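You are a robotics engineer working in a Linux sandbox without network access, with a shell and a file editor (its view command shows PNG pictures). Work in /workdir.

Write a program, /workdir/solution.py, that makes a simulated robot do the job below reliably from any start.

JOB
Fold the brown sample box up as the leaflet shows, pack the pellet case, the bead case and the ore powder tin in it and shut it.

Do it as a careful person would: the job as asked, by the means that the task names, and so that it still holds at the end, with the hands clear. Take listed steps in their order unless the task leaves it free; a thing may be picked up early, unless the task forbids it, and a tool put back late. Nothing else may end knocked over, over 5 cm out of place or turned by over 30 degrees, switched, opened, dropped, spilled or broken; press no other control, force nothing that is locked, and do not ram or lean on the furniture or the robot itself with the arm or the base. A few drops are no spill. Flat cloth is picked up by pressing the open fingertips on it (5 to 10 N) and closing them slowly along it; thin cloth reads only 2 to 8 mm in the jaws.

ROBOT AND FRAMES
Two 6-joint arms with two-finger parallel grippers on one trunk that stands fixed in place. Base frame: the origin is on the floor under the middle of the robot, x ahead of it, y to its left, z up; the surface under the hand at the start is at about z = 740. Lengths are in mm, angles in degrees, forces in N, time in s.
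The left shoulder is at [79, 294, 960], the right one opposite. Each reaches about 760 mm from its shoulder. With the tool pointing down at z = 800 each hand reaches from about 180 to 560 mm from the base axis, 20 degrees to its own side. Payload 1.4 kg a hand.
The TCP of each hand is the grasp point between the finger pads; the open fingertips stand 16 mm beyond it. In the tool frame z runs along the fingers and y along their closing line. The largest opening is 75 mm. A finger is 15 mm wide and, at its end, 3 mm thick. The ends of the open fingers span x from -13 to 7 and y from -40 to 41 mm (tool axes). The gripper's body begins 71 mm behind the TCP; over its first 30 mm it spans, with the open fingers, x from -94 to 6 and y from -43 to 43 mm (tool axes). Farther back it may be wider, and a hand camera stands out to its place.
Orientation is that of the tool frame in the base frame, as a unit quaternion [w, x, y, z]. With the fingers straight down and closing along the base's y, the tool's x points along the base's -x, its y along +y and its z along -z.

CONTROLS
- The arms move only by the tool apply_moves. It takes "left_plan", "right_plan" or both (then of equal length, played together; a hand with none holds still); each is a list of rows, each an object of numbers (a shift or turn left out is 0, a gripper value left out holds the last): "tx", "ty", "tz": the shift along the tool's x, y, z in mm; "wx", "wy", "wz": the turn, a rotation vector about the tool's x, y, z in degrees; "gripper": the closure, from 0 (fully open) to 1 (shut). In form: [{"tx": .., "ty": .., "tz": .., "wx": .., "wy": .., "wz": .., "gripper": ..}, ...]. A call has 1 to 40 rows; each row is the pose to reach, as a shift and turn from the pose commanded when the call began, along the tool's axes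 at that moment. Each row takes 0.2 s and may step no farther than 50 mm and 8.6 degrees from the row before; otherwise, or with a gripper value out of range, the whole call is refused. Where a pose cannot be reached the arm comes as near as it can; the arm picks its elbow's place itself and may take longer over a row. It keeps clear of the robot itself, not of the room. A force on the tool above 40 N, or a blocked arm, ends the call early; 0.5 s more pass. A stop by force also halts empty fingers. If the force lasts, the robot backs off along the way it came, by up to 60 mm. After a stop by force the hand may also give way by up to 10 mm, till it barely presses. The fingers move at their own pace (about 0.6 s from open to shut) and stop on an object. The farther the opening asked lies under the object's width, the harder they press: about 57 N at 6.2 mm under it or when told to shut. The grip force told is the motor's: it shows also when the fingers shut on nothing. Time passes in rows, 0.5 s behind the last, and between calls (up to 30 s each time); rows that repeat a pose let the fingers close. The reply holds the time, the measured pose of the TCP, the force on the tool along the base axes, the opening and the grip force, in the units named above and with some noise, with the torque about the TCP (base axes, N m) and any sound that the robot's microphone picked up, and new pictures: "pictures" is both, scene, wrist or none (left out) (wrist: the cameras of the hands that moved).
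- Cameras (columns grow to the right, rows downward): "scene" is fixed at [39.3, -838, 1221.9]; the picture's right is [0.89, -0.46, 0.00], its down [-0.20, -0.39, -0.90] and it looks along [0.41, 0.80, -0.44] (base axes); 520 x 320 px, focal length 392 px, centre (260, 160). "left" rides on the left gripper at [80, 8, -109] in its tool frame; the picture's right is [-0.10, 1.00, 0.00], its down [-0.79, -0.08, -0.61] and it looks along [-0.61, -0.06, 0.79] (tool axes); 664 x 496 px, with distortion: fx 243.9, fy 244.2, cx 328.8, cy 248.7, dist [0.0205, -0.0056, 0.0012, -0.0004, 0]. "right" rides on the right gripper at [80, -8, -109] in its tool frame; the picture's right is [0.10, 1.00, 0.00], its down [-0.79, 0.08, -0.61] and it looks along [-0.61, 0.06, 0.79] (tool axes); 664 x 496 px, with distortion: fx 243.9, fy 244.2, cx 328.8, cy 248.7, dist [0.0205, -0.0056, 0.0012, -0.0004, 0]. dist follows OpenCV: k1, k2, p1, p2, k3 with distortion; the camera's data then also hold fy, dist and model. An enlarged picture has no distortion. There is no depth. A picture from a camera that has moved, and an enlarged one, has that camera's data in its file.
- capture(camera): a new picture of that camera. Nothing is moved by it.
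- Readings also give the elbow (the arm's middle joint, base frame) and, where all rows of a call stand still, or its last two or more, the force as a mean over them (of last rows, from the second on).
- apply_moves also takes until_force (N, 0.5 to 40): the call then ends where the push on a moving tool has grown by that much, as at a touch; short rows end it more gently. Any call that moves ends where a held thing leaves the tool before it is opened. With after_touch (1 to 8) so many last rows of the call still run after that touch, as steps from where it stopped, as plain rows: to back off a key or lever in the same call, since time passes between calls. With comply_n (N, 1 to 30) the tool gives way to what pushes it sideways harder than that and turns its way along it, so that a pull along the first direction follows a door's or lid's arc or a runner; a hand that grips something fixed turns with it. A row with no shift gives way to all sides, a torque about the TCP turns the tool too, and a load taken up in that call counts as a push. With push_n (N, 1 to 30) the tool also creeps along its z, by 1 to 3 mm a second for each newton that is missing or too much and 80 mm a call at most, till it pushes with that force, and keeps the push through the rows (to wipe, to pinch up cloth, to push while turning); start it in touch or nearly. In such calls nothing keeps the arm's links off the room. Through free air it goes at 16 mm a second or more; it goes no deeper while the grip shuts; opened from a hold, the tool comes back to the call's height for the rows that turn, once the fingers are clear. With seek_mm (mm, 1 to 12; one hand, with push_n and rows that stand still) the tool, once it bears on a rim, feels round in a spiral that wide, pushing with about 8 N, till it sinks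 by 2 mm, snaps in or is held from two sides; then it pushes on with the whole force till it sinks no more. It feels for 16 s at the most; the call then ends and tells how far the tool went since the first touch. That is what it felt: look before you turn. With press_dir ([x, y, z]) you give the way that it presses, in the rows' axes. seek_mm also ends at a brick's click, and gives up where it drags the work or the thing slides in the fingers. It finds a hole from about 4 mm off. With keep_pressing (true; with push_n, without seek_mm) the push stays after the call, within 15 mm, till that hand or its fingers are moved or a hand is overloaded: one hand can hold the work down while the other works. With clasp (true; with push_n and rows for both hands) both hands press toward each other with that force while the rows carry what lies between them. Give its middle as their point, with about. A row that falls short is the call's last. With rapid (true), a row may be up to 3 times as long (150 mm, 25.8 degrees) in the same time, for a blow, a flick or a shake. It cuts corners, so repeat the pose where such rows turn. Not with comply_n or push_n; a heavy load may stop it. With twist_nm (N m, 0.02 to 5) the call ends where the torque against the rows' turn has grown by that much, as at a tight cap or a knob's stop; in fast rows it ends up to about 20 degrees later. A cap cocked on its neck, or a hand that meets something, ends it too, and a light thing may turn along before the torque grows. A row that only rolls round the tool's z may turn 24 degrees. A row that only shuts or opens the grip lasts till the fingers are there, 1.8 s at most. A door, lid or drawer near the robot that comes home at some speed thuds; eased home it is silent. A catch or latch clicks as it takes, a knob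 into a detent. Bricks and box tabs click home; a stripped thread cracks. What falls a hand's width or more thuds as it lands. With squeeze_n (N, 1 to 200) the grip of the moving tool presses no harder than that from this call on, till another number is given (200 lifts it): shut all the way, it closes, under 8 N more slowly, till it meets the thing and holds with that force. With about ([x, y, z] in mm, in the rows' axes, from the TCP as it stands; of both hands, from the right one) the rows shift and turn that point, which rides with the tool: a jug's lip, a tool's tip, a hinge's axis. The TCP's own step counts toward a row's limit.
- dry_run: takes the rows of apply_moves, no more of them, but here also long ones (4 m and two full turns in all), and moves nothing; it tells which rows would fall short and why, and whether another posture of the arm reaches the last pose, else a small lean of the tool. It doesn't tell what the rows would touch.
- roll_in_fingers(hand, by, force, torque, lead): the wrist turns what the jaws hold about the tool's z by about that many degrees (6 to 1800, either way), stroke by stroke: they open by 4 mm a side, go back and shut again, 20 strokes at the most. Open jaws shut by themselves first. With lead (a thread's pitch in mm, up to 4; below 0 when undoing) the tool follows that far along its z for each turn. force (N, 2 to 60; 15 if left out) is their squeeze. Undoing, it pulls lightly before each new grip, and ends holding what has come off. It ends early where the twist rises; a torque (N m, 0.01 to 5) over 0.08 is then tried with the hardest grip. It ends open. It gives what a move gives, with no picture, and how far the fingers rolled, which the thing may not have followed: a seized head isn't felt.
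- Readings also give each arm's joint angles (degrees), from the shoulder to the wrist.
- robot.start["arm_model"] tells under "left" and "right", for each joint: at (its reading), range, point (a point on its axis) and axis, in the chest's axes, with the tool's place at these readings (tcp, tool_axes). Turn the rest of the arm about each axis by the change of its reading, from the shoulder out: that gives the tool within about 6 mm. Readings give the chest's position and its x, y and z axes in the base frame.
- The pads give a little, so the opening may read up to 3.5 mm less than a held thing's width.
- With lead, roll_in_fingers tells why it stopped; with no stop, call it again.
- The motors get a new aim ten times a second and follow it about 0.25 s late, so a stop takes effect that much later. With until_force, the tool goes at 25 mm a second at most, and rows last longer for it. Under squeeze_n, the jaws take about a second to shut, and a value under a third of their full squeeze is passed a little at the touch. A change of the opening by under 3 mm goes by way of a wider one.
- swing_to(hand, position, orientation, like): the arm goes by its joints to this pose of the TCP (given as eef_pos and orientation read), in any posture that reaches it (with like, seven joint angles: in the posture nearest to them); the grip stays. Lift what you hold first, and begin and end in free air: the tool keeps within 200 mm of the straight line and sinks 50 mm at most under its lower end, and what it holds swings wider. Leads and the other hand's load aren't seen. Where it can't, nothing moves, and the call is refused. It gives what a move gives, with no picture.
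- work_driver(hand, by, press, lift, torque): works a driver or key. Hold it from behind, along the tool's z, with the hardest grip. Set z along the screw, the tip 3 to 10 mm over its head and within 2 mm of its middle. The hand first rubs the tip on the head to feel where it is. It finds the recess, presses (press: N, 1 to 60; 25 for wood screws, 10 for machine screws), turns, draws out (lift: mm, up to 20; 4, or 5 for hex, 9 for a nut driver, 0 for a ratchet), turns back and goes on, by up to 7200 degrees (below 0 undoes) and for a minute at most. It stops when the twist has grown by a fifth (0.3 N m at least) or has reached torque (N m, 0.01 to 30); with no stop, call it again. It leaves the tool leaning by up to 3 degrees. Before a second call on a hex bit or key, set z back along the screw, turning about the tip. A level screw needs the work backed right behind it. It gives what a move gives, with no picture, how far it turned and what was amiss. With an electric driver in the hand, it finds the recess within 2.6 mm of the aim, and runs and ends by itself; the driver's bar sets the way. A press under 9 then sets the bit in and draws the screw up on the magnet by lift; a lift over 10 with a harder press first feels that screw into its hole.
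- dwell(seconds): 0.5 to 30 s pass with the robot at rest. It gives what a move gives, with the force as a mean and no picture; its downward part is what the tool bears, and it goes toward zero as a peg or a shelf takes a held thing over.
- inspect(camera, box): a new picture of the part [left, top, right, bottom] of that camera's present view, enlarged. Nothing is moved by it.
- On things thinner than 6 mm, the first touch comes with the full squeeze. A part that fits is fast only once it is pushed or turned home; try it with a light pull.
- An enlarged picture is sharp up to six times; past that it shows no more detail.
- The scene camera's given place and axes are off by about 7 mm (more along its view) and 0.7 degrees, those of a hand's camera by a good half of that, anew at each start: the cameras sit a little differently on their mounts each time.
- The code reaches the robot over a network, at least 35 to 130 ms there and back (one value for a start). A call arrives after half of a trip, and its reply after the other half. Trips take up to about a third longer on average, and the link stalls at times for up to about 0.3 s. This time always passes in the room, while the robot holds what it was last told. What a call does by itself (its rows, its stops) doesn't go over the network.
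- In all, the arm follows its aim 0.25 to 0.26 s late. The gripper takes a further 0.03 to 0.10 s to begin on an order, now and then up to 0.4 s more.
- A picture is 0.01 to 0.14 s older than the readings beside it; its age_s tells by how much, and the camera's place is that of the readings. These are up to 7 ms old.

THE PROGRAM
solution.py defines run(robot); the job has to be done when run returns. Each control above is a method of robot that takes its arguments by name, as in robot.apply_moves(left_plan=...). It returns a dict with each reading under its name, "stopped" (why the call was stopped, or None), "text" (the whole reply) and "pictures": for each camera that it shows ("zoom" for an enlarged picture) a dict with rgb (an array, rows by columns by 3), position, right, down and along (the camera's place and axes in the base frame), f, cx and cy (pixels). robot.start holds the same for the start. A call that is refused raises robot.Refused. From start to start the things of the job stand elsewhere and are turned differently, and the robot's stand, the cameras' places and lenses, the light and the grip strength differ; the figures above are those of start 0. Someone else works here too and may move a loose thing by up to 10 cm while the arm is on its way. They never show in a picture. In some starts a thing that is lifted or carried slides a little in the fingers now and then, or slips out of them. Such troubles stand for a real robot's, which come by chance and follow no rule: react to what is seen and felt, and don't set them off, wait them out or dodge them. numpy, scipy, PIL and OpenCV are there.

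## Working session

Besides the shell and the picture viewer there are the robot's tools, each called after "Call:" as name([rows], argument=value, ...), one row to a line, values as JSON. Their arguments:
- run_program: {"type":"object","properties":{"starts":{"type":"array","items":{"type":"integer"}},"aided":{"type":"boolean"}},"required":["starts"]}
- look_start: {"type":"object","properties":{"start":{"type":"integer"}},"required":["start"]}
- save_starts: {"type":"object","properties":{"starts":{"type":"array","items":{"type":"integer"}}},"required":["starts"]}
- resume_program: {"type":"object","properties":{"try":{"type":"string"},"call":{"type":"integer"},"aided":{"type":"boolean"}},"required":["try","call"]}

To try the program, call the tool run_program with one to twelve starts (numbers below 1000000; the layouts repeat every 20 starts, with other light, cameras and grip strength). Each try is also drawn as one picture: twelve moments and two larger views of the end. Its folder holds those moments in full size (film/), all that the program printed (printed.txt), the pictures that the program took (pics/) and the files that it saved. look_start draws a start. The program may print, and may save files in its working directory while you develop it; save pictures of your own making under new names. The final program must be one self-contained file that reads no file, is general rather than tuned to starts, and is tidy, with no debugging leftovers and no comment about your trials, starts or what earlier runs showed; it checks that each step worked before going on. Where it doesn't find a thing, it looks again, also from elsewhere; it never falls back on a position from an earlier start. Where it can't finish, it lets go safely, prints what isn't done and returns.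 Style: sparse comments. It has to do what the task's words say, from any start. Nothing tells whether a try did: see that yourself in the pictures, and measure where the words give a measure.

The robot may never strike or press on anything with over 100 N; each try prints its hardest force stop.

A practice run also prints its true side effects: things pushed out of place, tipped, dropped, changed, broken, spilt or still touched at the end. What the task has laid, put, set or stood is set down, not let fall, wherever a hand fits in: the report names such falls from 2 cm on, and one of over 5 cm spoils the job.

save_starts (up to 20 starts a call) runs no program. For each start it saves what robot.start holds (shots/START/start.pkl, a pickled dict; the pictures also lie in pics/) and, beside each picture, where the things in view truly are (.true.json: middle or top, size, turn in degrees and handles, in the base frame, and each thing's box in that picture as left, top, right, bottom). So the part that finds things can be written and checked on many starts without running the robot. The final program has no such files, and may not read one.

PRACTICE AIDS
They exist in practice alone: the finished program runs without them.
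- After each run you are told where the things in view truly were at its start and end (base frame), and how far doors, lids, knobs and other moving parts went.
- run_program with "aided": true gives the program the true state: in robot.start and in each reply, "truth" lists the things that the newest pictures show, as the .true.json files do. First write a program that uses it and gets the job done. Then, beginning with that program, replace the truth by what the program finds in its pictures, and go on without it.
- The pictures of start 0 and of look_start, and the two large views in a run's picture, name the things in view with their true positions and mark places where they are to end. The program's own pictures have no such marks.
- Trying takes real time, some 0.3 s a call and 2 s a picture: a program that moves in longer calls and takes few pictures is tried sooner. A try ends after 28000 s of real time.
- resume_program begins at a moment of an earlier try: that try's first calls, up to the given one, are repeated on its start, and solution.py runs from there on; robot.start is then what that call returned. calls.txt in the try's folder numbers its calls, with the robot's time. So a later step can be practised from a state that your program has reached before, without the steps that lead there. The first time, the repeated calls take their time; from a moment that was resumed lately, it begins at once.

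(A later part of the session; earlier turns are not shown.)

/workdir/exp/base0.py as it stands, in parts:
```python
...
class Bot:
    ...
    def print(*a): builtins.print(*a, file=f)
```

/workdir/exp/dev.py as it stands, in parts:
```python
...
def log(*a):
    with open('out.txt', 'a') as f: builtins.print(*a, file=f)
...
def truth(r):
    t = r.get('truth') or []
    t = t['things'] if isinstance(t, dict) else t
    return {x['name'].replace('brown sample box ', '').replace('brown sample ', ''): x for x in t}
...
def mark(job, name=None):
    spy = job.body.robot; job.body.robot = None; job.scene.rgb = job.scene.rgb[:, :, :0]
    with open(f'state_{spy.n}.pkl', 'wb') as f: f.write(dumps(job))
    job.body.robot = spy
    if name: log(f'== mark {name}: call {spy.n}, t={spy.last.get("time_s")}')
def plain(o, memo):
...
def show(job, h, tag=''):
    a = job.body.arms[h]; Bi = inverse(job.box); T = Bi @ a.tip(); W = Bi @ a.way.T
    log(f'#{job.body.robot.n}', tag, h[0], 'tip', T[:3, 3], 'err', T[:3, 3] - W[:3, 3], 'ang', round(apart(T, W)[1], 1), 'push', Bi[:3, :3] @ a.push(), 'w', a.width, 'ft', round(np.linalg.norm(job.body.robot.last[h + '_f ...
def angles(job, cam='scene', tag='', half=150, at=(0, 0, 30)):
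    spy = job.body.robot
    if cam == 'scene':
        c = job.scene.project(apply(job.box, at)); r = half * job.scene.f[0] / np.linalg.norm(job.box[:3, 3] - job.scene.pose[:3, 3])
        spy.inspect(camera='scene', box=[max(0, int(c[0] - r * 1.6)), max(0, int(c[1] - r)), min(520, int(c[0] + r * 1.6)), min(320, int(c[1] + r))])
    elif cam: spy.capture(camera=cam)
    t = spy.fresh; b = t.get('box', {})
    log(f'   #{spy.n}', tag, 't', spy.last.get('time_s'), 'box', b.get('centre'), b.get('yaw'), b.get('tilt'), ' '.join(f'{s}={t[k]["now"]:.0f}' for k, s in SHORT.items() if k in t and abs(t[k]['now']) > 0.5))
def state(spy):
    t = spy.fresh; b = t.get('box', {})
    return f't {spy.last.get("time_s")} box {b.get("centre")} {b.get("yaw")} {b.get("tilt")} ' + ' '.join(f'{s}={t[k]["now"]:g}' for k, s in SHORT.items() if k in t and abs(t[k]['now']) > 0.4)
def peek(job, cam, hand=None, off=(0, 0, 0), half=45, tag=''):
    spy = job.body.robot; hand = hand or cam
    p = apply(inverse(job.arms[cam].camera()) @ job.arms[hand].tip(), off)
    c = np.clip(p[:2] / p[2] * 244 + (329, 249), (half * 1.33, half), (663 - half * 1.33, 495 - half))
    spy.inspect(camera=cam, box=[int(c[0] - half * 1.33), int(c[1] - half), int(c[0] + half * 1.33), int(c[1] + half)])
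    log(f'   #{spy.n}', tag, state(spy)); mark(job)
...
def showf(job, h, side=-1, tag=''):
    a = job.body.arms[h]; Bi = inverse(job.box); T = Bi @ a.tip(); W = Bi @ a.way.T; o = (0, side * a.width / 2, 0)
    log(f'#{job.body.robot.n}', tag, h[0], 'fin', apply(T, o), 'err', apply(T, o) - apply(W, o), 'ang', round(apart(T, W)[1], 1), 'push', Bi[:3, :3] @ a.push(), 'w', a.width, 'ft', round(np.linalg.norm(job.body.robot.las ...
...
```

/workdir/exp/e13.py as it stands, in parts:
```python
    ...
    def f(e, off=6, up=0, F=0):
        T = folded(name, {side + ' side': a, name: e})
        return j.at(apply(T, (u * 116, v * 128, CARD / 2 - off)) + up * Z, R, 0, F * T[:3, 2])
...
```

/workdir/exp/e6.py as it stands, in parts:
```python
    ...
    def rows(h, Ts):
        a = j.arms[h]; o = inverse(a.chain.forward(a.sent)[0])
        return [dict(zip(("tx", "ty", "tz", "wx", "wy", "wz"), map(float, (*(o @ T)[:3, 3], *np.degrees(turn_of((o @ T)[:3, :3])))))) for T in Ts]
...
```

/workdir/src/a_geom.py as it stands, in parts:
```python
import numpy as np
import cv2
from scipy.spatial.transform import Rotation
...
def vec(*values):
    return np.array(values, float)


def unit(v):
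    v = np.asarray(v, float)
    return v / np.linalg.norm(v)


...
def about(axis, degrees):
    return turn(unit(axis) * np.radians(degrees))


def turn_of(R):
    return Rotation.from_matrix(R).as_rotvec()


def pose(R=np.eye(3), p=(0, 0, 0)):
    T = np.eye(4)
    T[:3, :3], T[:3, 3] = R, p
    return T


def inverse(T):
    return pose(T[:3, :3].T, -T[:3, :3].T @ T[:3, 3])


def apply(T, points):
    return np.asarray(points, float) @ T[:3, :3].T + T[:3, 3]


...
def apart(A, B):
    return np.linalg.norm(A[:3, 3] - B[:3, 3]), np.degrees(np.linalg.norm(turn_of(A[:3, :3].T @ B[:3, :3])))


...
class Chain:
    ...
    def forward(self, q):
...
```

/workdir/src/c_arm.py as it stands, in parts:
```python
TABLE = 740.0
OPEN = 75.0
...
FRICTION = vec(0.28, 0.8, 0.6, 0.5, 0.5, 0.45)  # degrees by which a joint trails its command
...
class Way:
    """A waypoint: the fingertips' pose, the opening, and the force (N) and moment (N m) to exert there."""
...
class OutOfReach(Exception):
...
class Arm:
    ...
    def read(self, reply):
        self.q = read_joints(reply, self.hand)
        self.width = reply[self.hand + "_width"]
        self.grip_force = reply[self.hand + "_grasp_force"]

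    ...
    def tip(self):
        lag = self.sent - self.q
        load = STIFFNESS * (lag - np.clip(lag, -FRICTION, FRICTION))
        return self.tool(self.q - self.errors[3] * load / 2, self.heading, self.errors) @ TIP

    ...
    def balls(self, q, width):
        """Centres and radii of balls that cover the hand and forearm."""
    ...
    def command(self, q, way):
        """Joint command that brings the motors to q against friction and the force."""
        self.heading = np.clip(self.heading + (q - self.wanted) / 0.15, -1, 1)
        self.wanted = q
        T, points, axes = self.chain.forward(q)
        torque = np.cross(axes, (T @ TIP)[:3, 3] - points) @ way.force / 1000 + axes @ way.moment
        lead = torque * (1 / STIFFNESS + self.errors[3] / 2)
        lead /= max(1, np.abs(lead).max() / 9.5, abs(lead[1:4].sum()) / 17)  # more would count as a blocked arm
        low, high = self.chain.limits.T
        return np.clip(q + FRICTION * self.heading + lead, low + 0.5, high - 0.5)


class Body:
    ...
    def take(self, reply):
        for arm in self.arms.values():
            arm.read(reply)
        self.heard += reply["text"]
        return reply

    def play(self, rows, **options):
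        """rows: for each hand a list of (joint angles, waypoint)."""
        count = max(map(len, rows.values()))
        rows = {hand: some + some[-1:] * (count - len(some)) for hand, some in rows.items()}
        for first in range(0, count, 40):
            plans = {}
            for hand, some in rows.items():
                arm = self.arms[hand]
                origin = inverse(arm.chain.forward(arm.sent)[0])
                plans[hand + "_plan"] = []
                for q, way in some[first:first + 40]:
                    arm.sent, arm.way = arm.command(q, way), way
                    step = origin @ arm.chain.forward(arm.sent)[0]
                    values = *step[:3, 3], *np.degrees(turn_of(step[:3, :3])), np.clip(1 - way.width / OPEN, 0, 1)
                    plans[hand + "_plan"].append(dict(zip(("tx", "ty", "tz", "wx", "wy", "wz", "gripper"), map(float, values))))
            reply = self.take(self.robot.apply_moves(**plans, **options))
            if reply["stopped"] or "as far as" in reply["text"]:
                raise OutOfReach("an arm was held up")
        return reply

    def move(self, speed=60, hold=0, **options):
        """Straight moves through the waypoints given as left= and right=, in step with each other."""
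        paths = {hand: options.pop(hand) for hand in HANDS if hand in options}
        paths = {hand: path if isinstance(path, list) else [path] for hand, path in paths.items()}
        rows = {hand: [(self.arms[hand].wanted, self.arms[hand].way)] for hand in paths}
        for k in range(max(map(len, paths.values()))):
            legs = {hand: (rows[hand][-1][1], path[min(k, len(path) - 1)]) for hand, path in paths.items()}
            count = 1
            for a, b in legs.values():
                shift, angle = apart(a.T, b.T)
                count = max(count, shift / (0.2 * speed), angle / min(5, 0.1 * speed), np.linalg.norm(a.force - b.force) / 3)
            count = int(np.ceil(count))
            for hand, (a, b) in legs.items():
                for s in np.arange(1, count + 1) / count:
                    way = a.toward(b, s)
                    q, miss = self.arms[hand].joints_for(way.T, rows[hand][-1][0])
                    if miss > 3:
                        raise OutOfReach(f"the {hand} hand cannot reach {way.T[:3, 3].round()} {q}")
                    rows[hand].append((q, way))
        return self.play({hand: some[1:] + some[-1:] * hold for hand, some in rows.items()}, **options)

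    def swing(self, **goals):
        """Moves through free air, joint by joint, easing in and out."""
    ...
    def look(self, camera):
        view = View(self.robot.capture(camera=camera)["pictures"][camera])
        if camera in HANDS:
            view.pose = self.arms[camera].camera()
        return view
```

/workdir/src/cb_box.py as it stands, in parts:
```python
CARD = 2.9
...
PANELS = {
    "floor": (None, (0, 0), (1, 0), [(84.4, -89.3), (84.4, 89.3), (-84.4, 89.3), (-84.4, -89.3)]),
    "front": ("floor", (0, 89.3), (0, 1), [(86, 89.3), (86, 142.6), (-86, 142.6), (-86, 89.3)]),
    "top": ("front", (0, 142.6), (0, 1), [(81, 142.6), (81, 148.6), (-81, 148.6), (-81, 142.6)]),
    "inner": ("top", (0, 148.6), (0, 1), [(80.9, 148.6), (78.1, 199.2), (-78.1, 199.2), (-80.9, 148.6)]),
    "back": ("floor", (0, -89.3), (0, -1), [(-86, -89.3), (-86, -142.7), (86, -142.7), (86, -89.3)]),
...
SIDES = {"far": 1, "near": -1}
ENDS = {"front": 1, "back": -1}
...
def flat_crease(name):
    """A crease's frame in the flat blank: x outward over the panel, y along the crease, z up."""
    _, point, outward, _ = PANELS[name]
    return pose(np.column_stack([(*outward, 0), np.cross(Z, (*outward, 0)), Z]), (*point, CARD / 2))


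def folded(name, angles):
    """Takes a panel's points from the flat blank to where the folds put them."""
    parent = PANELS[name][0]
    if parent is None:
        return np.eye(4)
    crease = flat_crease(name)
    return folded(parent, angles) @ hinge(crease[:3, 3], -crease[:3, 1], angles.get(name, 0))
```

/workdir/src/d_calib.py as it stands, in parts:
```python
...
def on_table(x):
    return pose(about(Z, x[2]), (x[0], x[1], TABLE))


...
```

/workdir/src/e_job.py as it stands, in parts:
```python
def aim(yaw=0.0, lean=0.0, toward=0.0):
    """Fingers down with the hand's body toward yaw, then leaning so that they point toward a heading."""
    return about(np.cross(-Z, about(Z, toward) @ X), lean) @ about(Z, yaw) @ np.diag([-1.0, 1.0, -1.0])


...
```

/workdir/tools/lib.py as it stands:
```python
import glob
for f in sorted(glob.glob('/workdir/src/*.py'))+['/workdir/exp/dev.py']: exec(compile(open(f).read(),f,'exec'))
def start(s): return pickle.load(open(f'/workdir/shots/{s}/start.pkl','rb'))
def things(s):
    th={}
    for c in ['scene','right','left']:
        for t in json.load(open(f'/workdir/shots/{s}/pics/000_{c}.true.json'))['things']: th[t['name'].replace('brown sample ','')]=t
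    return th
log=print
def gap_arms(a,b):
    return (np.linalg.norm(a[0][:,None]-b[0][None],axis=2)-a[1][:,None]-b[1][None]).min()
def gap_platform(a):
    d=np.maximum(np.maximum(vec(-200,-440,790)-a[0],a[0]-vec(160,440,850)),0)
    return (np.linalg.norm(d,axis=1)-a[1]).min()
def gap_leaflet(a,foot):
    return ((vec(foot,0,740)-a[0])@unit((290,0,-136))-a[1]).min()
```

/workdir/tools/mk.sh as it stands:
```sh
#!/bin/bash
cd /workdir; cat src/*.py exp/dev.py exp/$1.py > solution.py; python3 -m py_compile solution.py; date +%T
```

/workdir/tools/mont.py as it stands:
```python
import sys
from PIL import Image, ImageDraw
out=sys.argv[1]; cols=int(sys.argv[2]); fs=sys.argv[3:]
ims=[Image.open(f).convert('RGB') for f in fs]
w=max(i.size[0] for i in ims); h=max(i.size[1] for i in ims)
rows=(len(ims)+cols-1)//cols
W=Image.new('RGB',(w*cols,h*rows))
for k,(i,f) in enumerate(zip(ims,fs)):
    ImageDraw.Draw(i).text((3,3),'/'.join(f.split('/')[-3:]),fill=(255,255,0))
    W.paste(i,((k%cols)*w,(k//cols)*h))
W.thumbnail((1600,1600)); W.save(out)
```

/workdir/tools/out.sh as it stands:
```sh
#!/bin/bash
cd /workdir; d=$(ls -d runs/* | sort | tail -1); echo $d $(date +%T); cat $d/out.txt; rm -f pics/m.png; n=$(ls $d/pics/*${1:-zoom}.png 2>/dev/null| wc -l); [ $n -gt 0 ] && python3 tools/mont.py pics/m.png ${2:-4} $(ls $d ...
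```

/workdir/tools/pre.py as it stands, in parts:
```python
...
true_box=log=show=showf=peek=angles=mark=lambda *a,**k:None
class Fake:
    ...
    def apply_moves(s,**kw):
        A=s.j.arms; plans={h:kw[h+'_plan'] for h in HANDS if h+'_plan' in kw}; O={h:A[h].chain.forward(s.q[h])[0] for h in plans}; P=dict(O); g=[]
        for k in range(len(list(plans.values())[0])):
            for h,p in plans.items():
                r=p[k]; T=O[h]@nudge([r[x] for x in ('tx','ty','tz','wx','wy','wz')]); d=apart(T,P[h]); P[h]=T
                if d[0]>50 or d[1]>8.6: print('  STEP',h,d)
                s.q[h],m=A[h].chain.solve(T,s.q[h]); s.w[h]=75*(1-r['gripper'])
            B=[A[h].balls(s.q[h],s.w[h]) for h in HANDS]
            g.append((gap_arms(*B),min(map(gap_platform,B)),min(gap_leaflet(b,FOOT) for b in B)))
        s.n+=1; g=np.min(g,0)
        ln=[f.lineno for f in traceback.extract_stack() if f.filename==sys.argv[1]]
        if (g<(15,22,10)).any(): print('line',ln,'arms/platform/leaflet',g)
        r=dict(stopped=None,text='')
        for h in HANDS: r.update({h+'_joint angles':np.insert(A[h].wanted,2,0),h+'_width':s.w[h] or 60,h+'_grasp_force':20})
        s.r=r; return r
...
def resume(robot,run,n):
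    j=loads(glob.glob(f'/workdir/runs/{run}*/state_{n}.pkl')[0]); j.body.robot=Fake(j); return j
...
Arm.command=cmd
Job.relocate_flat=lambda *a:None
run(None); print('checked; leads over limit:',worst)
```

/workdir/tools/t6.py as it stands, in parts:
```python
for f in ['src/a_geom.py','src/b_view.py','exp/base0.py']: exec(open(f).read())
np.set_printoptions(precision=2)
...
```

View /workdir/pics/m.png

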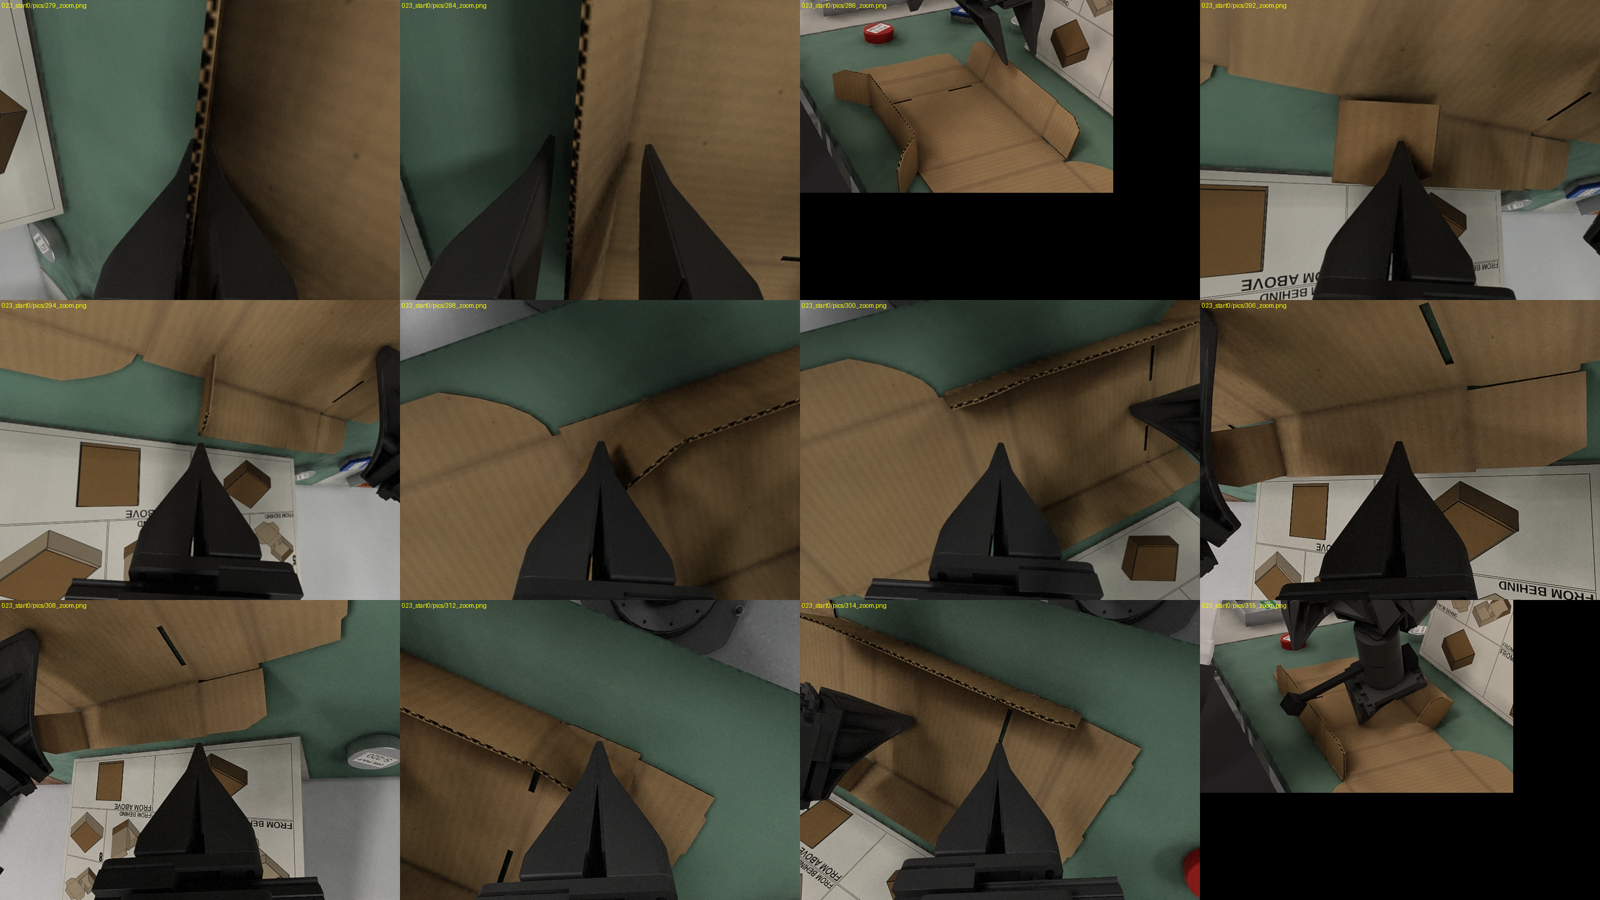

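```bash
cd /workdir
cat tools/t9.py tools/t10.py; cat > /tmp/a.py <<'E'
exec(open('/workdir/tools/lib.py').read())
for s in range(20):
    t=things(s); b=t['box']
    print(s,b['centre'][:2],(b['yaw']+360)%360-180,[ (k[0],*map(int,t[k]['centre'][:2])) for k in ('pellet case','bead case','ore powder tin') if k in t])
E
python3 /tmp/a.py
```

```text
exec(open('tools/lib.py').read())
import re,collections
j=loads('runs/005_start0/state_15.pkl'); L,R=j.arms['left'],j.arms['right']
D=pickle.load(open('runs/009_start0/dry.pkl','rb'))
nm=['fing']*32+['rail']*12+['cyl']*3+['box']+['stick']*4+['cam','m5']+['fore']*8
res=collections.defaultdict(list)
for kind,w,ql,qs,text in D:
    m=re.search(r'\(row (\d+): ([^;]*); short by ([\d.]+)',text)
    if not m: k=len(qs); why='none'
    else: k=int(m[1])-2; why=m[2][-9:]
    if k<=0: res[kind,'early'].append(k); continue
    a=R.balls(qs[k-1],w)
    if kind=='platform':
        d=np.maximum(np.maximum(vec(-200,-440,790)-a[0],a[0]-vec(160,440,850)),0); g=np.linalg.norm(d,axis=1)-a[1]; i=g.argmin()
        res[kind,why,w,nm[i]].append(f'{g[i]:.0f}@{a[0][i,2]:.0f}')
    else:
        b=L.balls(ql,w); g=np.linalg.norm(a[0][:,None]-b[0][None],axis=2)-a[1][:,None]-b[1][None]; i,i2=np.unravel_index(g.argmin(),g.shape)
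        res[kind,why,*sorted((nm[i],nm[i2]))].append(f'{g.min():.0f}')
for k,v in sorted(res.items(),key=str): print(k,*v)
exec(open('/workdir/tools/lib.py').read())
for s in range(20):
    t=things(s); b=t['box']
    print(s, b['centre'][:2], round((b['yaw']+360)%360-180), [ [int(v) for v in t[k]['centre'][:2]] if k in t else None for k in ('pellet case','bead case','ore powder tin')], [(v['centre'][:2],v['yaw']) for k,v in t.items() if 'leaflet' in k], [k for k in t if k not in SHORT and k not in('box','inside','pellet case','bead case','ore powder tin','sample box leaflet')])
st=start(0); a=Arm(st,'right'); a.errors=ERROR_MEAN*0
for flip in (90,-90):
  for lean in (0,20):
    print('max inward tilt, yaw',flip,'lean along +v',lean)
    for y in (-450,-350,-250,-150,-50,50,150):
        row=[]
        for x in (240,270,300,330,360,400,440,480):
            best=-99; q=vec(20,40,60,50,90,-flip*0.7)
            for t in range(-30,60,2):
                R=about(Y,t)@aim(flip,lean,90)
                r=min((a.joints_for(pose(R,(x,y,743)),np.r_[q[:5],k]) for k in (q[5],-q[5])),key=lambda r:r[1])
                if r[1]<1: best=t; q=r[0]
                elif best>-99: break
            row.append(best)
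        print(y,row)
0 [387.0, -86.0] 5.0 [('p', 370, 231), ('b', 542, 243), ('o', 607, 152)]
1 [354.0, -124.0] -7.0 [('p', 276, 170), ('b', 338, 253), ('o', 493, 154)]
2 [371.0, -190.0] -6.0 [('p', 437, 143), ('b', 597, 161), ('o', 486, 36)]
3 [512.0, -112.0] -2.0 [('p', 517, 240), ('b', 412, 196), ('o', 668, 239)]
4 [467.0, -110.0] -27.0 [('p', 496, 194), ('b', 734, 203), ('o', 593, 114)]
5 [477.0, -184.0] -8.0 [('p', 463, 121), ('b', 695, 146), ('o', 605, 78)]
6 [279.0, -68.0] 5.0 [('p', 395, 170), ('b', 547, 154), ('o', 256, 234)]
7 [357.0, -219.0] 5.0 [('p', 331, 34), ('b', 441, 82), ('o', 549, 0)]
8 [440.0, -103.0] -14.0 [('p', 480, 141), ('b', 583, 228), ('o', 619, 123)]
9 [405.0, -250.0] 3.0 [('p', 389, 143), ('b', 364, 65), ('o', 519, 47)]
10 [349.0, -96.0] 13.0 [('p', 454, 159), ('b', 411, 248), ('o', 585, 148)]
11 [459.0, -218.0] -9.0 [('p', 523, 84), ('b', 426, 79), ('o', 346, 37)]
12 [419.0, -179.0] -7.0 [('p', 314, 36), ('b', 362, 129), ('o', 546, 137)]
13 [319.0, -229.0] -20.0 [('p', 269, 55), ('b', 524, 57), ('o', 253, 132)]
14 [463.0, -212.0] 5.0 [('p', 642, 76), ('b', 344, 21), ('o', 525, 55)]
15 [401.0, -140.0] 10.0 [('p', 584, 260), ('b', 413, 244), ('o', 467, 158)]
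16 [345.0, -245.0] -17.0 [('p', 291, 183), ('b', 463, 26), ('o', 279, 1)]
17 [321.0, -139.0] -9.0 [('p', 332, 177), ('b', 510, 249), ('o', 579, 148)]
18 [339.0, -124.0] -4.0 [('p', 260, 181), ('b', 485, 115), ('o', 594, 144)]
19 [435.0, -233.0] 9.0 [('p', 390, 97), ('b', 388, 12), ('o', 627, -16)]
```

```bash
cd /workdir && cat > src/f_fold.py <<'E'


def cos(degrees):
    return np.cos(np.radians(degrees))


def sin(degrees):
    return np.sin(np.radians(degrees))


class Jaws:
    """Waypoints for a hand that closes across a crease, given by the place of its inner fingertip."""

    def __init__(self, job, hand, name, along=0.0):
        self.frame = job.box @ flat_crease(name) @ pose(p=(0, along, -CARD / 2))
        outward = self.frame[:3, 3] - job.arms[hand].chain.points[0]
        self.R = aim(90 * np.sign(outward @ self.frame[:3, 1]))

    def at(self, inside, height, tilt, span, width=None, press=0.0, share=1.0):
        """share: 1 if the inner finger alone bears the press, 0 if both bear it alike."""
        lean = about(Y, -tilt)
        half = lean @ X * span / 2
        T = self.frame @ pose(lean @ self.R, vec(-inside, 0, height) + half)
        return Way(T, width, -press * Z, np.cross(self.frame[:3, :3] @ half * share / 1000, press * Z))


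class Folder(Job):
    def go(self, hand, ways, **options):
        return self.body.move(**{hand: ways}, **options)

    def rise(self, *hands, height=85):
        tips = {hand: self.arms[hand].way.T for hand in hands}
        self.body.move(speed=100, **{hand: [Way(T), Way(pose(p=max(0, TABLE + height - T[2, 3]) * Z) @ T)] for hand, T in tips.items()})

    def park(self, hand):
        self.body.swing(**{hand: Way(pose(aim(0), (330, 230 if hand == "left" else -470, TABLE + 150)), OPEN)})

    def slide(self, goal, spots):
        """Drags the box to the goal with fingertips pressed on it; spots: for each hand a point and a posture."""
        self.body.swing(**{hand: self.at((*point, 85), R, 0) for hand, (point, R) in spots.items()})
        paths = {}
        for hand, (point, R) in spots.items():
            first, last = (T @ pose(R, (*point, CARD)) for T in (self.box, goal))
            drag = 3.2 * unit(last[:3, 3] - first[:3, 3]) - 8 * Z
            paths[hand] = [Way(first), Way(first, force=-8 * Z), Way(first, force=drag), Way(last, force=drag), Way(last, force=-8 * Z)]
        self.body.move(**paths)
        self.rise(*spots)
        self.box = goal
        self.observe(*spots)

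    def straddle(self, name, inside):
        """Sets the open right hand down across a crease, its inner finger pressing the box on the table."""
        jaws = Jaws(self, "right", name)
        self.go("right", [jaws.at(inside, self.edge(name)[1] + 12, -2.3, 74, 74), jaws.at(inside, CARD + 5, -2.3, 74)])
        self.go("right", [jaws.at(inside, CARD, -2.3, 74), jaws.at(inside, CARD, -2.3, 74, press=20, share=0.45)], speed=15)
        return jaws

    def edge(self, name):
        """How far a panel's free edge lies outside its crease, and how high."""
        length = (np.subtract(PANELS[name][3], PANELS[name][1]) @ PANELS[name][2]).max()
        return length * cos(self.angles[name]), length * sin(self.angles[name])

    def prise(self, name):
        """Bends a low panel up by squeezing its edge and tilting the hand."""
        inside = min(69 - self.edge(name)[0], 26)
        span = inside + self.edge(name)[0]
        jaws = self.straddle(name, inside)
        self.go("right", jaws.at(inside, CARD, -2.3, span, 0, press=20, share=0.45), hold=2, squeeze_n=11)
        for tilts in ((2, 10, 18), (26, 33), (40,)):
            span = self.arms["right"].width
            self.go("right", [jaws.at(inside, CARD, tilt, span - 1 - (tilt - tilts[0]) / 4, press=21) for tilt in tilts], speed=50, squeeze_n=14)
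            show(self, 'right', f'tilt {tilts[-1]} grip {self.arms["right"].grip_force}')
            if self.arms["right"].width < 35:
                break
        spans = np.arange(74, self.arms["right"].width + 3, -14)[::-1]
        self.go("right", [jaws.at(inside, CARD, tilts[-1], span, span, press=12) for span in spans]
                + [jaws.at(inside, CARD, tilts[-1], 74, 74), jaws.at(inside, 45, 0, 74)], speed=80)

    def clamp_bend(self, name, angle):
        """Takes a raised panel between the pads and bends it past upright."""
        inside = min(66 - self.edge(name)[0], 26)
        jaws = self.straddle(name, inside)
        self.go("right", [jaws.at(inside, CARD, tilt, span, span, press=16) for tilt, span in ((0, 64), (5, 56), (10, 48), (14, 38), (14, 28))]
                + [jaws.at(inside / 2, CARD, 8, 15, 15, press=4, share=0), jaws.at(1.5, CARD, 4, 3, 0, press=4, share=0)], hold=1, squeeze_n=50)
        show(self, 'right', 'clamped')
        bent = jaws.at(1.5, CARD, angle - 90, 3, press=9, share=0)
        bent.moment = -0.2 * jaws.frame[:3, 1]
        self.go("right", [jaws.at(1.5, CARD, 4, 3, press=9, share=0), bent], speed=50)
        show(self, 'right', 'bent'); peek(self, 'right', half=110)
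        self.go("right", [jaws.at(1.5, CARD, -8, 3, press=7, share=0), jaws.at(13, CARD, -8, 30, 30, press=7, share=0)], hold=1)
        self.go("right", [jaws.at(13, CARD + 4, -8, 50, 50), jaws.at(25, 70, 0, 74, 74)], speed=80)

    def curl(self, name, angle):
        """Folds an upright panel over toward the inner finger, which holds the box down."""
        inside, tilt = min(68 - self.edge(name)[0], 52), 28
        jaws = self.straddle(name, inside)
        least = (inside * sin(angle) + CARD / 2) / sin(angle - tilt)
        ways = [jaws.at(inside, CARD, min(tilt, 5 * k), span, span, press=19) for k, span in enumerate(np.linspace(74, least, 13))]
        self.go("right", ways[1:], squeeze_n=50, hold=1)
        show(self, 'right', 'curled'); peek(self, 'right', half=110)
        self.go("right", ways[-3::-2] + [jaws.at(inside, CARD, 0, 74), jaws.at(inside - 10, 70, 0, 74)], speed=80)

    def stand_up(self, name, least):
        """Works a side, wing or flap until it rests at that angle or more."""
        self.body.swing(right=Jaws(self, "right", name).at(20, 70, 0, 74, 74))
        for _ in range(12):
            self.observe("right", hinges=[name])
            if self.angles[name] >= least:
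                return self.rise("right")
            if self.angles[name] < 28:
                self.prise(name)
            elif self.angles[name] < 60:
                self.clamp_bend(name, 137)
            else:
                self.curl(name, 172)
        raise OutOfReach(f"the {name} does not stay up")

    def hold_floor(self, hand, v):
        R = aim(-90 * np.sign(v), 45, -90 * np.sign(v))
        self.body.swing(**{hand: self.at((0, v, 85), R, 0)})
        self.go(hand, [self.at((0, v, CARD), R), self.at((0, v, CARD), R, force=-14 * Z)], speed=80)

    def fold_ear(self, hand, side, end, angle):
        name, u, v = f"{side} {end} ear", SIDES[side], ENDS[end]
        R = about(Y, -8 * u) @ aim(-90 * v, 35, -90 * v)

        def behind(turned, gap=5.0, up=0.0, push=0.0):
            T = folded(name, {**self.angles, name: turned})
            return self.at(apply(T, (u * 112, v * 126, CARD / 2 - gap)) + up * Z, R, 0, push * T[:3, 2])
        first = self.angles[name]
        self.go(hand, [behind(first, 24, 60), behind(first, 24, 8)], speed=100)
        self.go(hand, [behind(turned, push=turned / 110) for turned in np.linspace(first, angle, 11)], speed=55)
        show(self, hand, name); peek(self, hand, half=130)
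        self.go(hand, [behind(angle - 35), behind(angle - 70, 12), behind(angle - 70, 12, 45)], speed=80)
        self.observe(hand, hinges=[name])

    def lift_front(self):
        """Lifts the front wall by the friction of one pad on its end, and pushes it upright."""
        jaws = Jaws(self, "left", "front")

        def outer(turned, radius, tilt, thrust=0.0, press=0.0, up=0.0):
            way = jaws.at(74 * cos(tilt) - radius * cos(turned), 74 * sin(tilt) + radius * sin(turned) + up, -tilt, 74, 74)
            way.force = jaws.frame[:3, :3] @ vec(-cos(turned), 0, -sin(turned)) * thrust - press * Z
            way.moment = np.cross(jaws.frame[:3, :3] @ vec(cos(tilt), 0, -sin(tilt)) * 0.037, way.force)
            return way
        self.body.swing(left=outer(0, 117, 7, up=85))
        self.go("left", outer(0, 117, 7, up=6), speed=80)
        self.go("left", [outer(0, 117, 7, press=2), outer(0, 110, 7, 1, 2), outer(0, 110, 7, 5, 1)], speed=15); showf(self, 'left', 1)
        self.go("left", [outer(a, 110, 7 + a / 3, 4.5) for a in (3, 8, 15)], speed=30); showf(self, 'left', 1); peek(self, 'left', half=130)
        self.go("left", [outer(25, 109, 18, 3.5), outer(35, 107, 25, 2.5)], speed=40); showf(self, 'left', 1); peek(self, 'left', half=130)
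        self.go("left", [outer(50, 95, 32, 1), outer(65, 85, 32), outer(80, 80, 32), outer(102, 80, 32)]); showf(self, 'left', 1); peek(self, 'left', half=130)
        self.go("left", [outer(70, 85, 32), outer(40, 95, 32), outer(40, 135, 32)], speed=80)
        self.observe("left", hinges=["front"])

    def roll_over(self):
        """One finger rolls the inner wall over the ears, the other backs the front wall; closing snaps the tabs in."""
        jaws = Jaws(self, "left", "front")
        self.go("left", [jaws.at(-115, 100, -40, 48, 48), jaws.at(-100, 62, -40, 48)], speed=80)
        self.go("left", [jaws.at(-90 * cos(a), 90 * sin(a) + 2, -45, 48) for a in (42, 58, 74, 90)]); showf(self, 'left'); peek(self, 'right', 'left', half=110)
        for inside, height, tilt, span in ((17, 90, 45, 48), (31, 78, 45, 48), (37, 60, 32, 48), (36, 51, 25, 44), (34, 42, 18, 39), (30, 34, 12, 33), (24, 28, 7, 27), (16, 24, 3, 18), (7.5, 22, 0, 9)):
            self.go("left", jaws.at(inside, height, -tilt, span, span), squeeze_n=30, speed=40); showf(self, 'left'); peek(self, 'right', 'left', half=110)
        self.go("left", jaws.at(7.5, 22, 0, 9, 0), hold=2); showf(self, 'left'); peek(self, 'right', 'left', half=110)
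        self.go("left", jaws.at(23, 22, 0, 40, 40), hold=1)
        self.rise("left")
        self.observe("left", "right")
E
cat >> exp/dev.py <<'E'
NAMES = {n: n.replace('far', 'left').replace('near', 'right').replace('wing', 'lid wing') for n in PANELS if n != 'floor'}
NAMES.update(front='front wall', top='wall top', inner='inner wall', back='back wall', flap='lid flap')
def true_observe(job, *hands, hinges=()):
    spy = job.body.robot
    for h in hands:
        v = job.body.look(h)
        rec = dict(view=plain(v, {}), hand=h, box=job.box, angles=dict(job.angles), hinges=hinges, truth=dict(spy.truth), fresh=list(spy.fresh), balls=[a.balls(a.q, a.width) for a in job.arms.values()], tips=[(a.tip(), a.width) for a in job.arms.values()])
        pickle.dump(rec, open(f'obs_{spy.n}.pkl', 'wb'))
    true_box(job); job.angles.update({n: spy.truth[t]['now'] for n, t in NAMES.items() if t in spy.truth})
    log(f'   #{spy.n} OBS', state(spy)); mark(job)
def folder(robot, run, n):
    j = resume(robot, run, n); j.__class__ = Folder
    if not hasattr(j, 'angles'): j.angles = {n: 0.0 for n in NAMES}
    return j
Folder.observe = lambda *a, **k: true_observe(*a, **k)
E
cat > exp/e14.py <<'E'
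def run(robot):
    j = folder(robot, '017', 41)
    j.rise('right'); j.observe('right')
    j.slide(on_table((392, -150, 0)), dict(left=((0, 60), aim(-50, 25, -50)), right=((0, -230), aim(0))))
    j.park('left')
    j.stand_up('far side', 60)
    j.stand_up('near side', 60)
    j.body.swing(right=j.at((0, -130, 85), aim(90, 35, 90), 0))
    j.hold_floor('left', 72)
    for side in SIDES: j.fold_ear('right', side, 'back', 168)
    j.rise('left'); j.go('left', j.at((0, 130, 85), aim(-90, 35, -90)), speed=100)
    j.hold_floor('right', -55)
    for side in SIDES: j.fold_ear('left', side, 'front', 145)
    j.lift_front(); angles(j)
    j.roll_over(); angles(j)
E
python3 - <<'E'
s=open('/workdir/tools/pre.py').read()
s=s.replace("Job.relocate_flat=lambda *a:None","""def true_observe(j,*h,hinges=()):
    for n in hinges:
        k=seen[n]=seen.get(n,-1)+1
        j.angles[n]=75 if 'ear' in n else 46 if n=='front' else (0,33,68,92)[min(k,3)]
seen={}""")
s=s.replace("ln=[f.lineno for f in traceback.extract_stack() if f.filename==sys.argv[1]]","ln=[f.lineno for f in traceback.extract_stack() if f.filename==sys.argv[1] or 'f_fold' in f.filename]")
open('/workdir/tools/pre.py','w').write(s)
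E
python3 tools/pre.py e14
```

```text
Traceback (most recent call last):
  File "/workdir/tools/pre.py", line 40, in <module>
    run(None); print('checked; leads over limit:',worst)
    ~~~^^^^^^
  File "e14", line 15, in run
    if d[0]>50 or d[1]>8.6: print('  STEP',h,d)
    ^
  File "/workdir/src/f_fold.py", line 164, in roll_over
    self.rise("left")
    ~~~~~~~~~^^^^^^^^
  File "/workdir/src/f_fold.py", line 33, in rise
    self.body.move(speed=100, **{hand: [Way(T), Way(pose(p=max(0, TABLE + height - T[2, 3]) * Z) @ T)] for hand, T in tips.items()})
    ~~~~~~~~~~~~~~^^^^^^^^^^^^^^^^^^^^^^^^^^^^^^^^^^^^^^^^^^^^^^^^^^^^^^^^^^^^^^^^^^^^^^^^^^^^^^^^^^^^^^^^^^^^^^^^^^^^^^^^^^^^^^^^^^
  File "/workdir/src/c_arm.py", line 183, in move
    raise OutOfReach(f"the {hand} hand cannot reach {way.T[:3, 3].round()} {q}")
OutOfReach: the left hand cannot reach [392. -64. 825.] [44.3 73.8 18.4 88.8 91.  41.8]
```

```bash
cd /workdir && python3 - <<'E'
s=open('src/f_fold.py').read()
s=s.replace("def __init__(self, job, hand, name, along=0.0):","def __init__(self, job, hand, name, along=0.0, lean=0.0):")
s=s.replace("        self.R = aim(90 * np.sign(outward @ self.frame[:3, 1]))","        yaw = 90 * np.sign(outward @ self.frame[:3, 1])\n        self.R = aim(yaw, lean, yaw)")
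s=s.replace('''        jaws = Jaws(self, "left", "front")
        self.go("left", [jaws.at(-115''','''        jaws = Jaws(self, "left", "front", lean=15)
        self.go("left", [jaws.at(-115''')
open('src/f_fold.py','w').write(s)
E
python3 tools/pre.py e14
```

```text
checked; leads over limit: {}
```

```bash
cd /workdir && tools/mk.sh e14
```

```text
01:47:47
```

Call:
resume_program(try="017_start0", call=41, aided=true)

```text
start 0: the program crashed; ended at 170 s after 36 calls; force stops 0; side effects: sample box left side is still touched; picture: runs/024_start0/film.png
truly, at the start (base frame, mm): brown sample box middle [387.0, -86.0, 741.0], turned -175.0 degrees; pellet case middle [370.0, 231.0, 749.0], turned 29.0 degrees; brown sample box inside top [387.0, -88.0, 743.0], turned -175.0 degrees; bead case middle [542.0, 243.0, 749.0], turned -145.0 degrees; ore powder tin middle [607.0, 152.0, 749.0], turned -128.0 degrees; brown sample box inner wall middle [371.0, 88.0, 741.0], turned to -0.0 degrees (shut 90.0, open 0.0); brown sample box right side middle [277.0, -96.0, 741.0], turned to -0.0 degrees (shut 90.0, open 0.0); brown sample box right front ear middle [266.0, 18.0, 741.0], turned to -0.0 degrees (shut 90.0, open 0.0); brown sample box wall top middle [374.0, 59.0, 741.0], turned to -0.0 degrees (shut 90.0, open 0.0); brown sample box front wall middle [376.0, 29.0, 741.0], turned to -0.0 degrees (shut 90.0, open 0.0); brown sample box right back ear middle [288.0, -211.0, 741.0], turned to 0.0 degrees (shut 90.0, open 0.0); brown sample box left front ear middle [486.0, 39.0, 741.0], turned to -0.0 degrees (shut 90.0, open 0.0); brown sample box back wall middle [398.0, -201.0, 741.0], turned to -0.0 degrees (shut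 90.0, open 0.0); brown sample box left side middle [497.0, -76.0, 741.0], turned to -0.0 degrees (shut 90.0, open 0.0); brown sample box right lid wing middle [308.0, -324.0, 741.0], turned to 0.0 degrees (shut 90.0, open 0.0); brown sample box left back ear middle [508.0, -190.0, 741.0], turned to 0.0 degrees (shut 90.0, open 0.0)
truly, at the end (base frame, mm): brown sample box middle [357.0, -134.0, 741.0], turned -176.0 degrees; pellet case middle [370.0, 231.0, 749.0], turned 29.0 degrees; brown sample box inside top [358.0, -135.0, 743.0], turned -176.0 degrees; bead case middle [542.0, 243.0, 749.0], turned -145.0 degrees; ore powder tin middle [607.0, 152.0, 749.0], turned -128.0 degrees; brown sample box left side middle [443.0, -128.0, 768.0], turned to 85.5 degrees (shut 90.0, open 0.0); brown sample box left back ear middle [450.0, -243.0, 768.0], turned to 0.3 degrees (shut 90.0, open 0.0); brown sample box left front ear middle [436.0, -13.0, 768.0], turned to -0.1 degrees (shut 90.0, open 0.0); brown sample box back wall middle [365.0, -249.0, 741.0], turned to 0.0 degrees (shut 90.0, open 0.0); brown sample box front wall middle [350.0, -18.0, 742.0], turned to 0.6 degrees (shut 90.0, open 0.0); brown sample box wall top middle [348.0, 12.0, 742.0], turned to -0.2 degrees (shut 90.0, open 0.0); sample box leaflet middle [627.0, -130.0, 885.0], turned -90.0 degrees; brown sample box inner wall middle [347.0, 41.0, 742.0], turned to -0.1 degrees (shut 90.0, open 0.0); brown sample box right side middle [247.0, -140.0, 742.0], turned to 0.5 degrees (shut 90.0, open 0.0); brown sample box right back ear middle [254.0, -255.0, 742.0], turned to 0.3 degrees (shut 90.0, open 0.0); brown sample box right front ear middle [240.0, -26.0, 742.0], turned to 0.4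 degrees (shut 90.0, open 0.0)
truly, parts that move: brown sample box inner wall turns from 90 (shut) to 0 (open) degrees: -0 at the start, -0.1 to -0 on the way, -0.1 at the end; brown sample box right side turns from 90 (shut) to 0 (open) degrees: -0 at the start, -0 to 1.1 on the way, 0.5 at the end; brown sample box right front ear turns from 90 (shut) to 0 (open) degrees: -0 at the start, -0 to 0.4 on the way, 0.4 at the end; brown sample box wall top turns from 90 (shut) to 0 (open) degrees: -0 at the start, -0.2 to -0 on the way, -0.2 at the end; brown sample box front wall turns from 90 (shut) to 0 (open) degrees: -0 at the start, -0 to 0.6 on the way, 0.6 at the end; brown sample box right back ear turns from 90 (shut) to 0 (open) degrees: 0 at the start, 0 to 0.4 on the way, 0.3 at the end; brown sample box left front ear turns from 90 (shut) to 0 (open) degrees: -0 at the start, -0.1 to -0 on the way, -0.1 at the end; brown sample box back wall turns from 90 (shut) to 0 (open) degrees: -0 at the start, -0 to 0.1 on the way, 0 at the end
Traceback (most recent call last):
  File "solution.py", line 873, in run
    j.stand_up('far side', 60)
    ~~~~~~~~~~^^^^^^^^^^^^^^^^
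  File "solution.py", line 714, in stand_up
    self.clamp_bend(name, 137)
    ~~~~~~~~~~~~~~~^^^^^^^^^^^
  File "solution.py", line 684, in clamp_bend
    self.go("right", [jaws.at(inside, CARD, tilt, span, span, press=16) for tilt, span in ((0, 64), (5, 56), (10, 48), (14, 38), (14, 28))]
    ~~~~~~~^^^^^^^^^^^^^^^^^^^^^^^^^^^^^^^^^^^^^^^^^^^^^^^^^^^^^^^^^^^^^^^^^^^^^^^^^^^^^^^^^^^^^^^^^^^^^^^^^^^^^^^^^^^^^^^^^^^^^^^^^^^^^^^^
  File "solution.py", line 630, in go
    return self.body.move(**{hand: ways}, **options)
           ~~~~~~~~~~~~~~^^^^^^^^^^^^^^^^^^^^^^^^^^^
  File "solution.py", line 329, in move
    return self.play({hand: some[1:] + some[-1:] * hold for hand, some in rows.items()}, **options)
           ~~~~~~~~~^^^^^^^^^^^^^^^^^^^^^^^^^^^^^^^^^^^^^^^^^^^^^^^^^^^^^^^^^^^^^^^^^^^^^^^^^^^^^^^
  File "solution.py", line 307, in play
    raise OutOfReach("an arm was held up")
<run_path>.OutOfReach: an arm was held up
```

```bash
cd /workdir && tools/out.sh zoom 5 20
```

```text
runs/024_start0 01:50:33
   #43 OBS t 98.8 box [377.0, -88.0, 741.0] -175.0 0 Rs=1
   #48 OBS t 111.3 box [389.0, -134.0, 742.0] -179.0 0 Rs=0.8
   #51 OBS t 121.8 box [389.0, -134.0, 742.0] -179.0 0 Rs=0.8
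#55 tilt 18 grip 0.0 r tip [97.4  3.2 11.3] err [ 1.7  3.2 -0.8] ang 1.5 push [  0.4  -0.2 -16.6] w 46.1 ft 18
#56 tilt 33 grip 0.0 r tip [83.6  3.1  8.1] err [-2.   3.1 -6.6] ang 1.9 push [ -3.   -0.3 -10.9] w 12.2 ft 14
   #58 OBS t 136.3 box [387.0, -133.0, 741.0] -179.0 0 Rs=0.8 Ls=7.5
#62 tilt 18 grip 5.0 r tip [102.2   2.2  13.7] err [4.7 2.2 0.9] ang 1.6 push [  0.3   0.2 -15.5] w 57.8 ft 18
#63 tilt 33 grip 15.0 r tip [98.9  2.3 18.3] err [8.8 2.3 0.4] ang 2.1 push [ -4.1   0.6 -10.7] w 48.7 ft 16
#64 tilt 40 grip 14.0 r tip [94.1  2.8 20.8] err [8.7 2.8 2.6] ang 2.3 push [-5.9  0.5 -8.4] w 48.5 ft 12
   #66 OBS t 149.7 box [375.0, -133.0, 741.0] -178.0 0 Rs=0.7 Ls=20.1
#70 tilt 18 grip 4.3 r tip [98.5  1.5 13.5] err [3.4 1.5 0.6] ang 1.2 push [  0.8   0.2 -16.3] w 56.4 ft 18
#71 tilt 33 grip 10.1 r tip [95.6  1.6 17.3] err [ 8.7  1.6 -0.2] ang 2.2 push [-5.5  0.8 -9.2] w 46.6 ft 14
#72 tilt 40 grip 10.4 r tip [89.6  2.5 20.1] err [7.8 2.5 2.5] ang 2.3 push [-5.4  0.4 -9.5] w 45.1 ft 15
   #74 OBS t 163.4 box [363.0, -133.0, 741.0] -177.0 0 Rs=0.6 Ls=30.3
   #77 >> stopped in row 11 (right hand): the held thing left the tool; the commanded pose is now the measured one ['stopped in row 11 (right hand): the held thing left the tool; the commanded pose is now the measured one']
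```

```bash
cd /workdir && python3 - <<'E'
s=open('src/c_arm.py').read()
old=s[s.index("        for first in range(0, count, 40):"):s.index("    def move(self")]
new='''        first = 0
        while first < count:
            plans = {}
            for hand, some in rows.items():
                arm = self.arms[hand]
                origin = inverse(arm.chain.forward(arm.sent)[0])
                plans[hand + "_plan"] = []
                for q, way in some[first:first + 40]:
                    arm.sent, arm.way = arm.command(q, way), way
                    step = origin @ arm.chain.forward(arm.sent)[0]
                    values = *step[:3, 3], *np.degrees(turn_of(step[:3, :3])), np.clip(1 - way.width / OPEN, 0, 1)
                    plans[hand + "_plan"].append(dict(zip(("tx", "ty", "tz", "wx", "wy", "wz", "gripper"), map(float, values))))
            reply = self.take(self.robot.apply_moves(**plans, **options))
            if reply["stopped"] or "as far as" in reply["text"]:
                for hand in rows:
                    self.arms[hand].halt()
                if "left the tool" not in (reply["stopped"] or ""):
                    raise OutOfReach("an arm was held up")
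                first += int(re.search(r"\\d+", reply["stopped"])[0])
            else:
                first += 40
        return reply

'''
s=s.replace(old,new)
s=s.replace('''        return np.clip(q + FRICTION * self.heading + lead, low + 0.5, high - 0.5)
''','''        command = np.clip(q + FRICTION * self.heading + lead, low + 0.5, high - 0.5)
        shift, angle = apart(self.chain.forward(self.sent)[0], self.chain.forward(command)[0])
        return self.sent + (command - self.sent) / max(1, shift / 46, angle / 8)

    def halt(self):
        """After a stop the robot takes the measured pose as its command."""
        self.sent = self.wanted = self.q
        self.way = Way(self.tip(), self.way.width)
''')
open('src/c_arm.py','w').write(s)
s=open('src/a_geom.py').read()
s=s.replace("import numpy as np\n","import re\n\nimport numpy as np\n",1)
open('src/a_geom.py','w').write(s)
s=open('src/f_fold.py').read()
old=s[s.index("        inside = min(69 - self.edge(name)[0], 26)"):s.index("    def clamp_bend")]
new='''        out, up = self.edge(name)
        inside = min(69 - out, 22)
        jaws = self.straddle(name, inside)
        ways = [jaws.at(inside, CARD, -2.3, inside + out, 0, press=20, share=0.45)]
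        self.go("right", ways, hold=2, squeeze_n=11)
        for tilt, share, press in ((2, 0.95, 21), (12, 0.75, 21), (22, 0.45, 19), (32, 0.15, 14), (42, 0.1, 9)):
            left = share * inside  # the inner finger skids toward the crease
            span = left * cos(tilt) + np.sqrt(out ** 2 + up ** 2 - (left * sin(tilt) + up) ** 2)
            ways.append(jaws.at(left, CARD, tilt, span, press=press))
        self.go("right", ways[1:], speed=80, squeeze_n=14)
        show(self, 'right', f'top grip {self.arms["right"].grip_force}')
        self.go("right", [jaws.at(left, CARD + 1, tilt, span), jaws.at(left + 6, CARD + 3, tilt, 74, 74),
                          jaws.at(left + 6, CARD + 4, tilt, 74), jaws.at(inside, 55, 0, 74)], speed=80, squeeze_n=200)

'''
s=s.replace(old,new)
open('src/f_fold.py','w').write(s)
s=open('exp/e14.py').read().split('\n')
s[1:5]=["    j = folder(robot, '024', 51)"]
s.insert(3,"    j.slide(on_table((400, -140, 0)), dict(right=((0, 0), aim(0))))")
open('exp/e14.py','w').write('\n'.join(s))
E
python3 tools/pre.py e14; tools/mk.sh e14
```

```text
checked; leads over limit: {}
01:51:24
```

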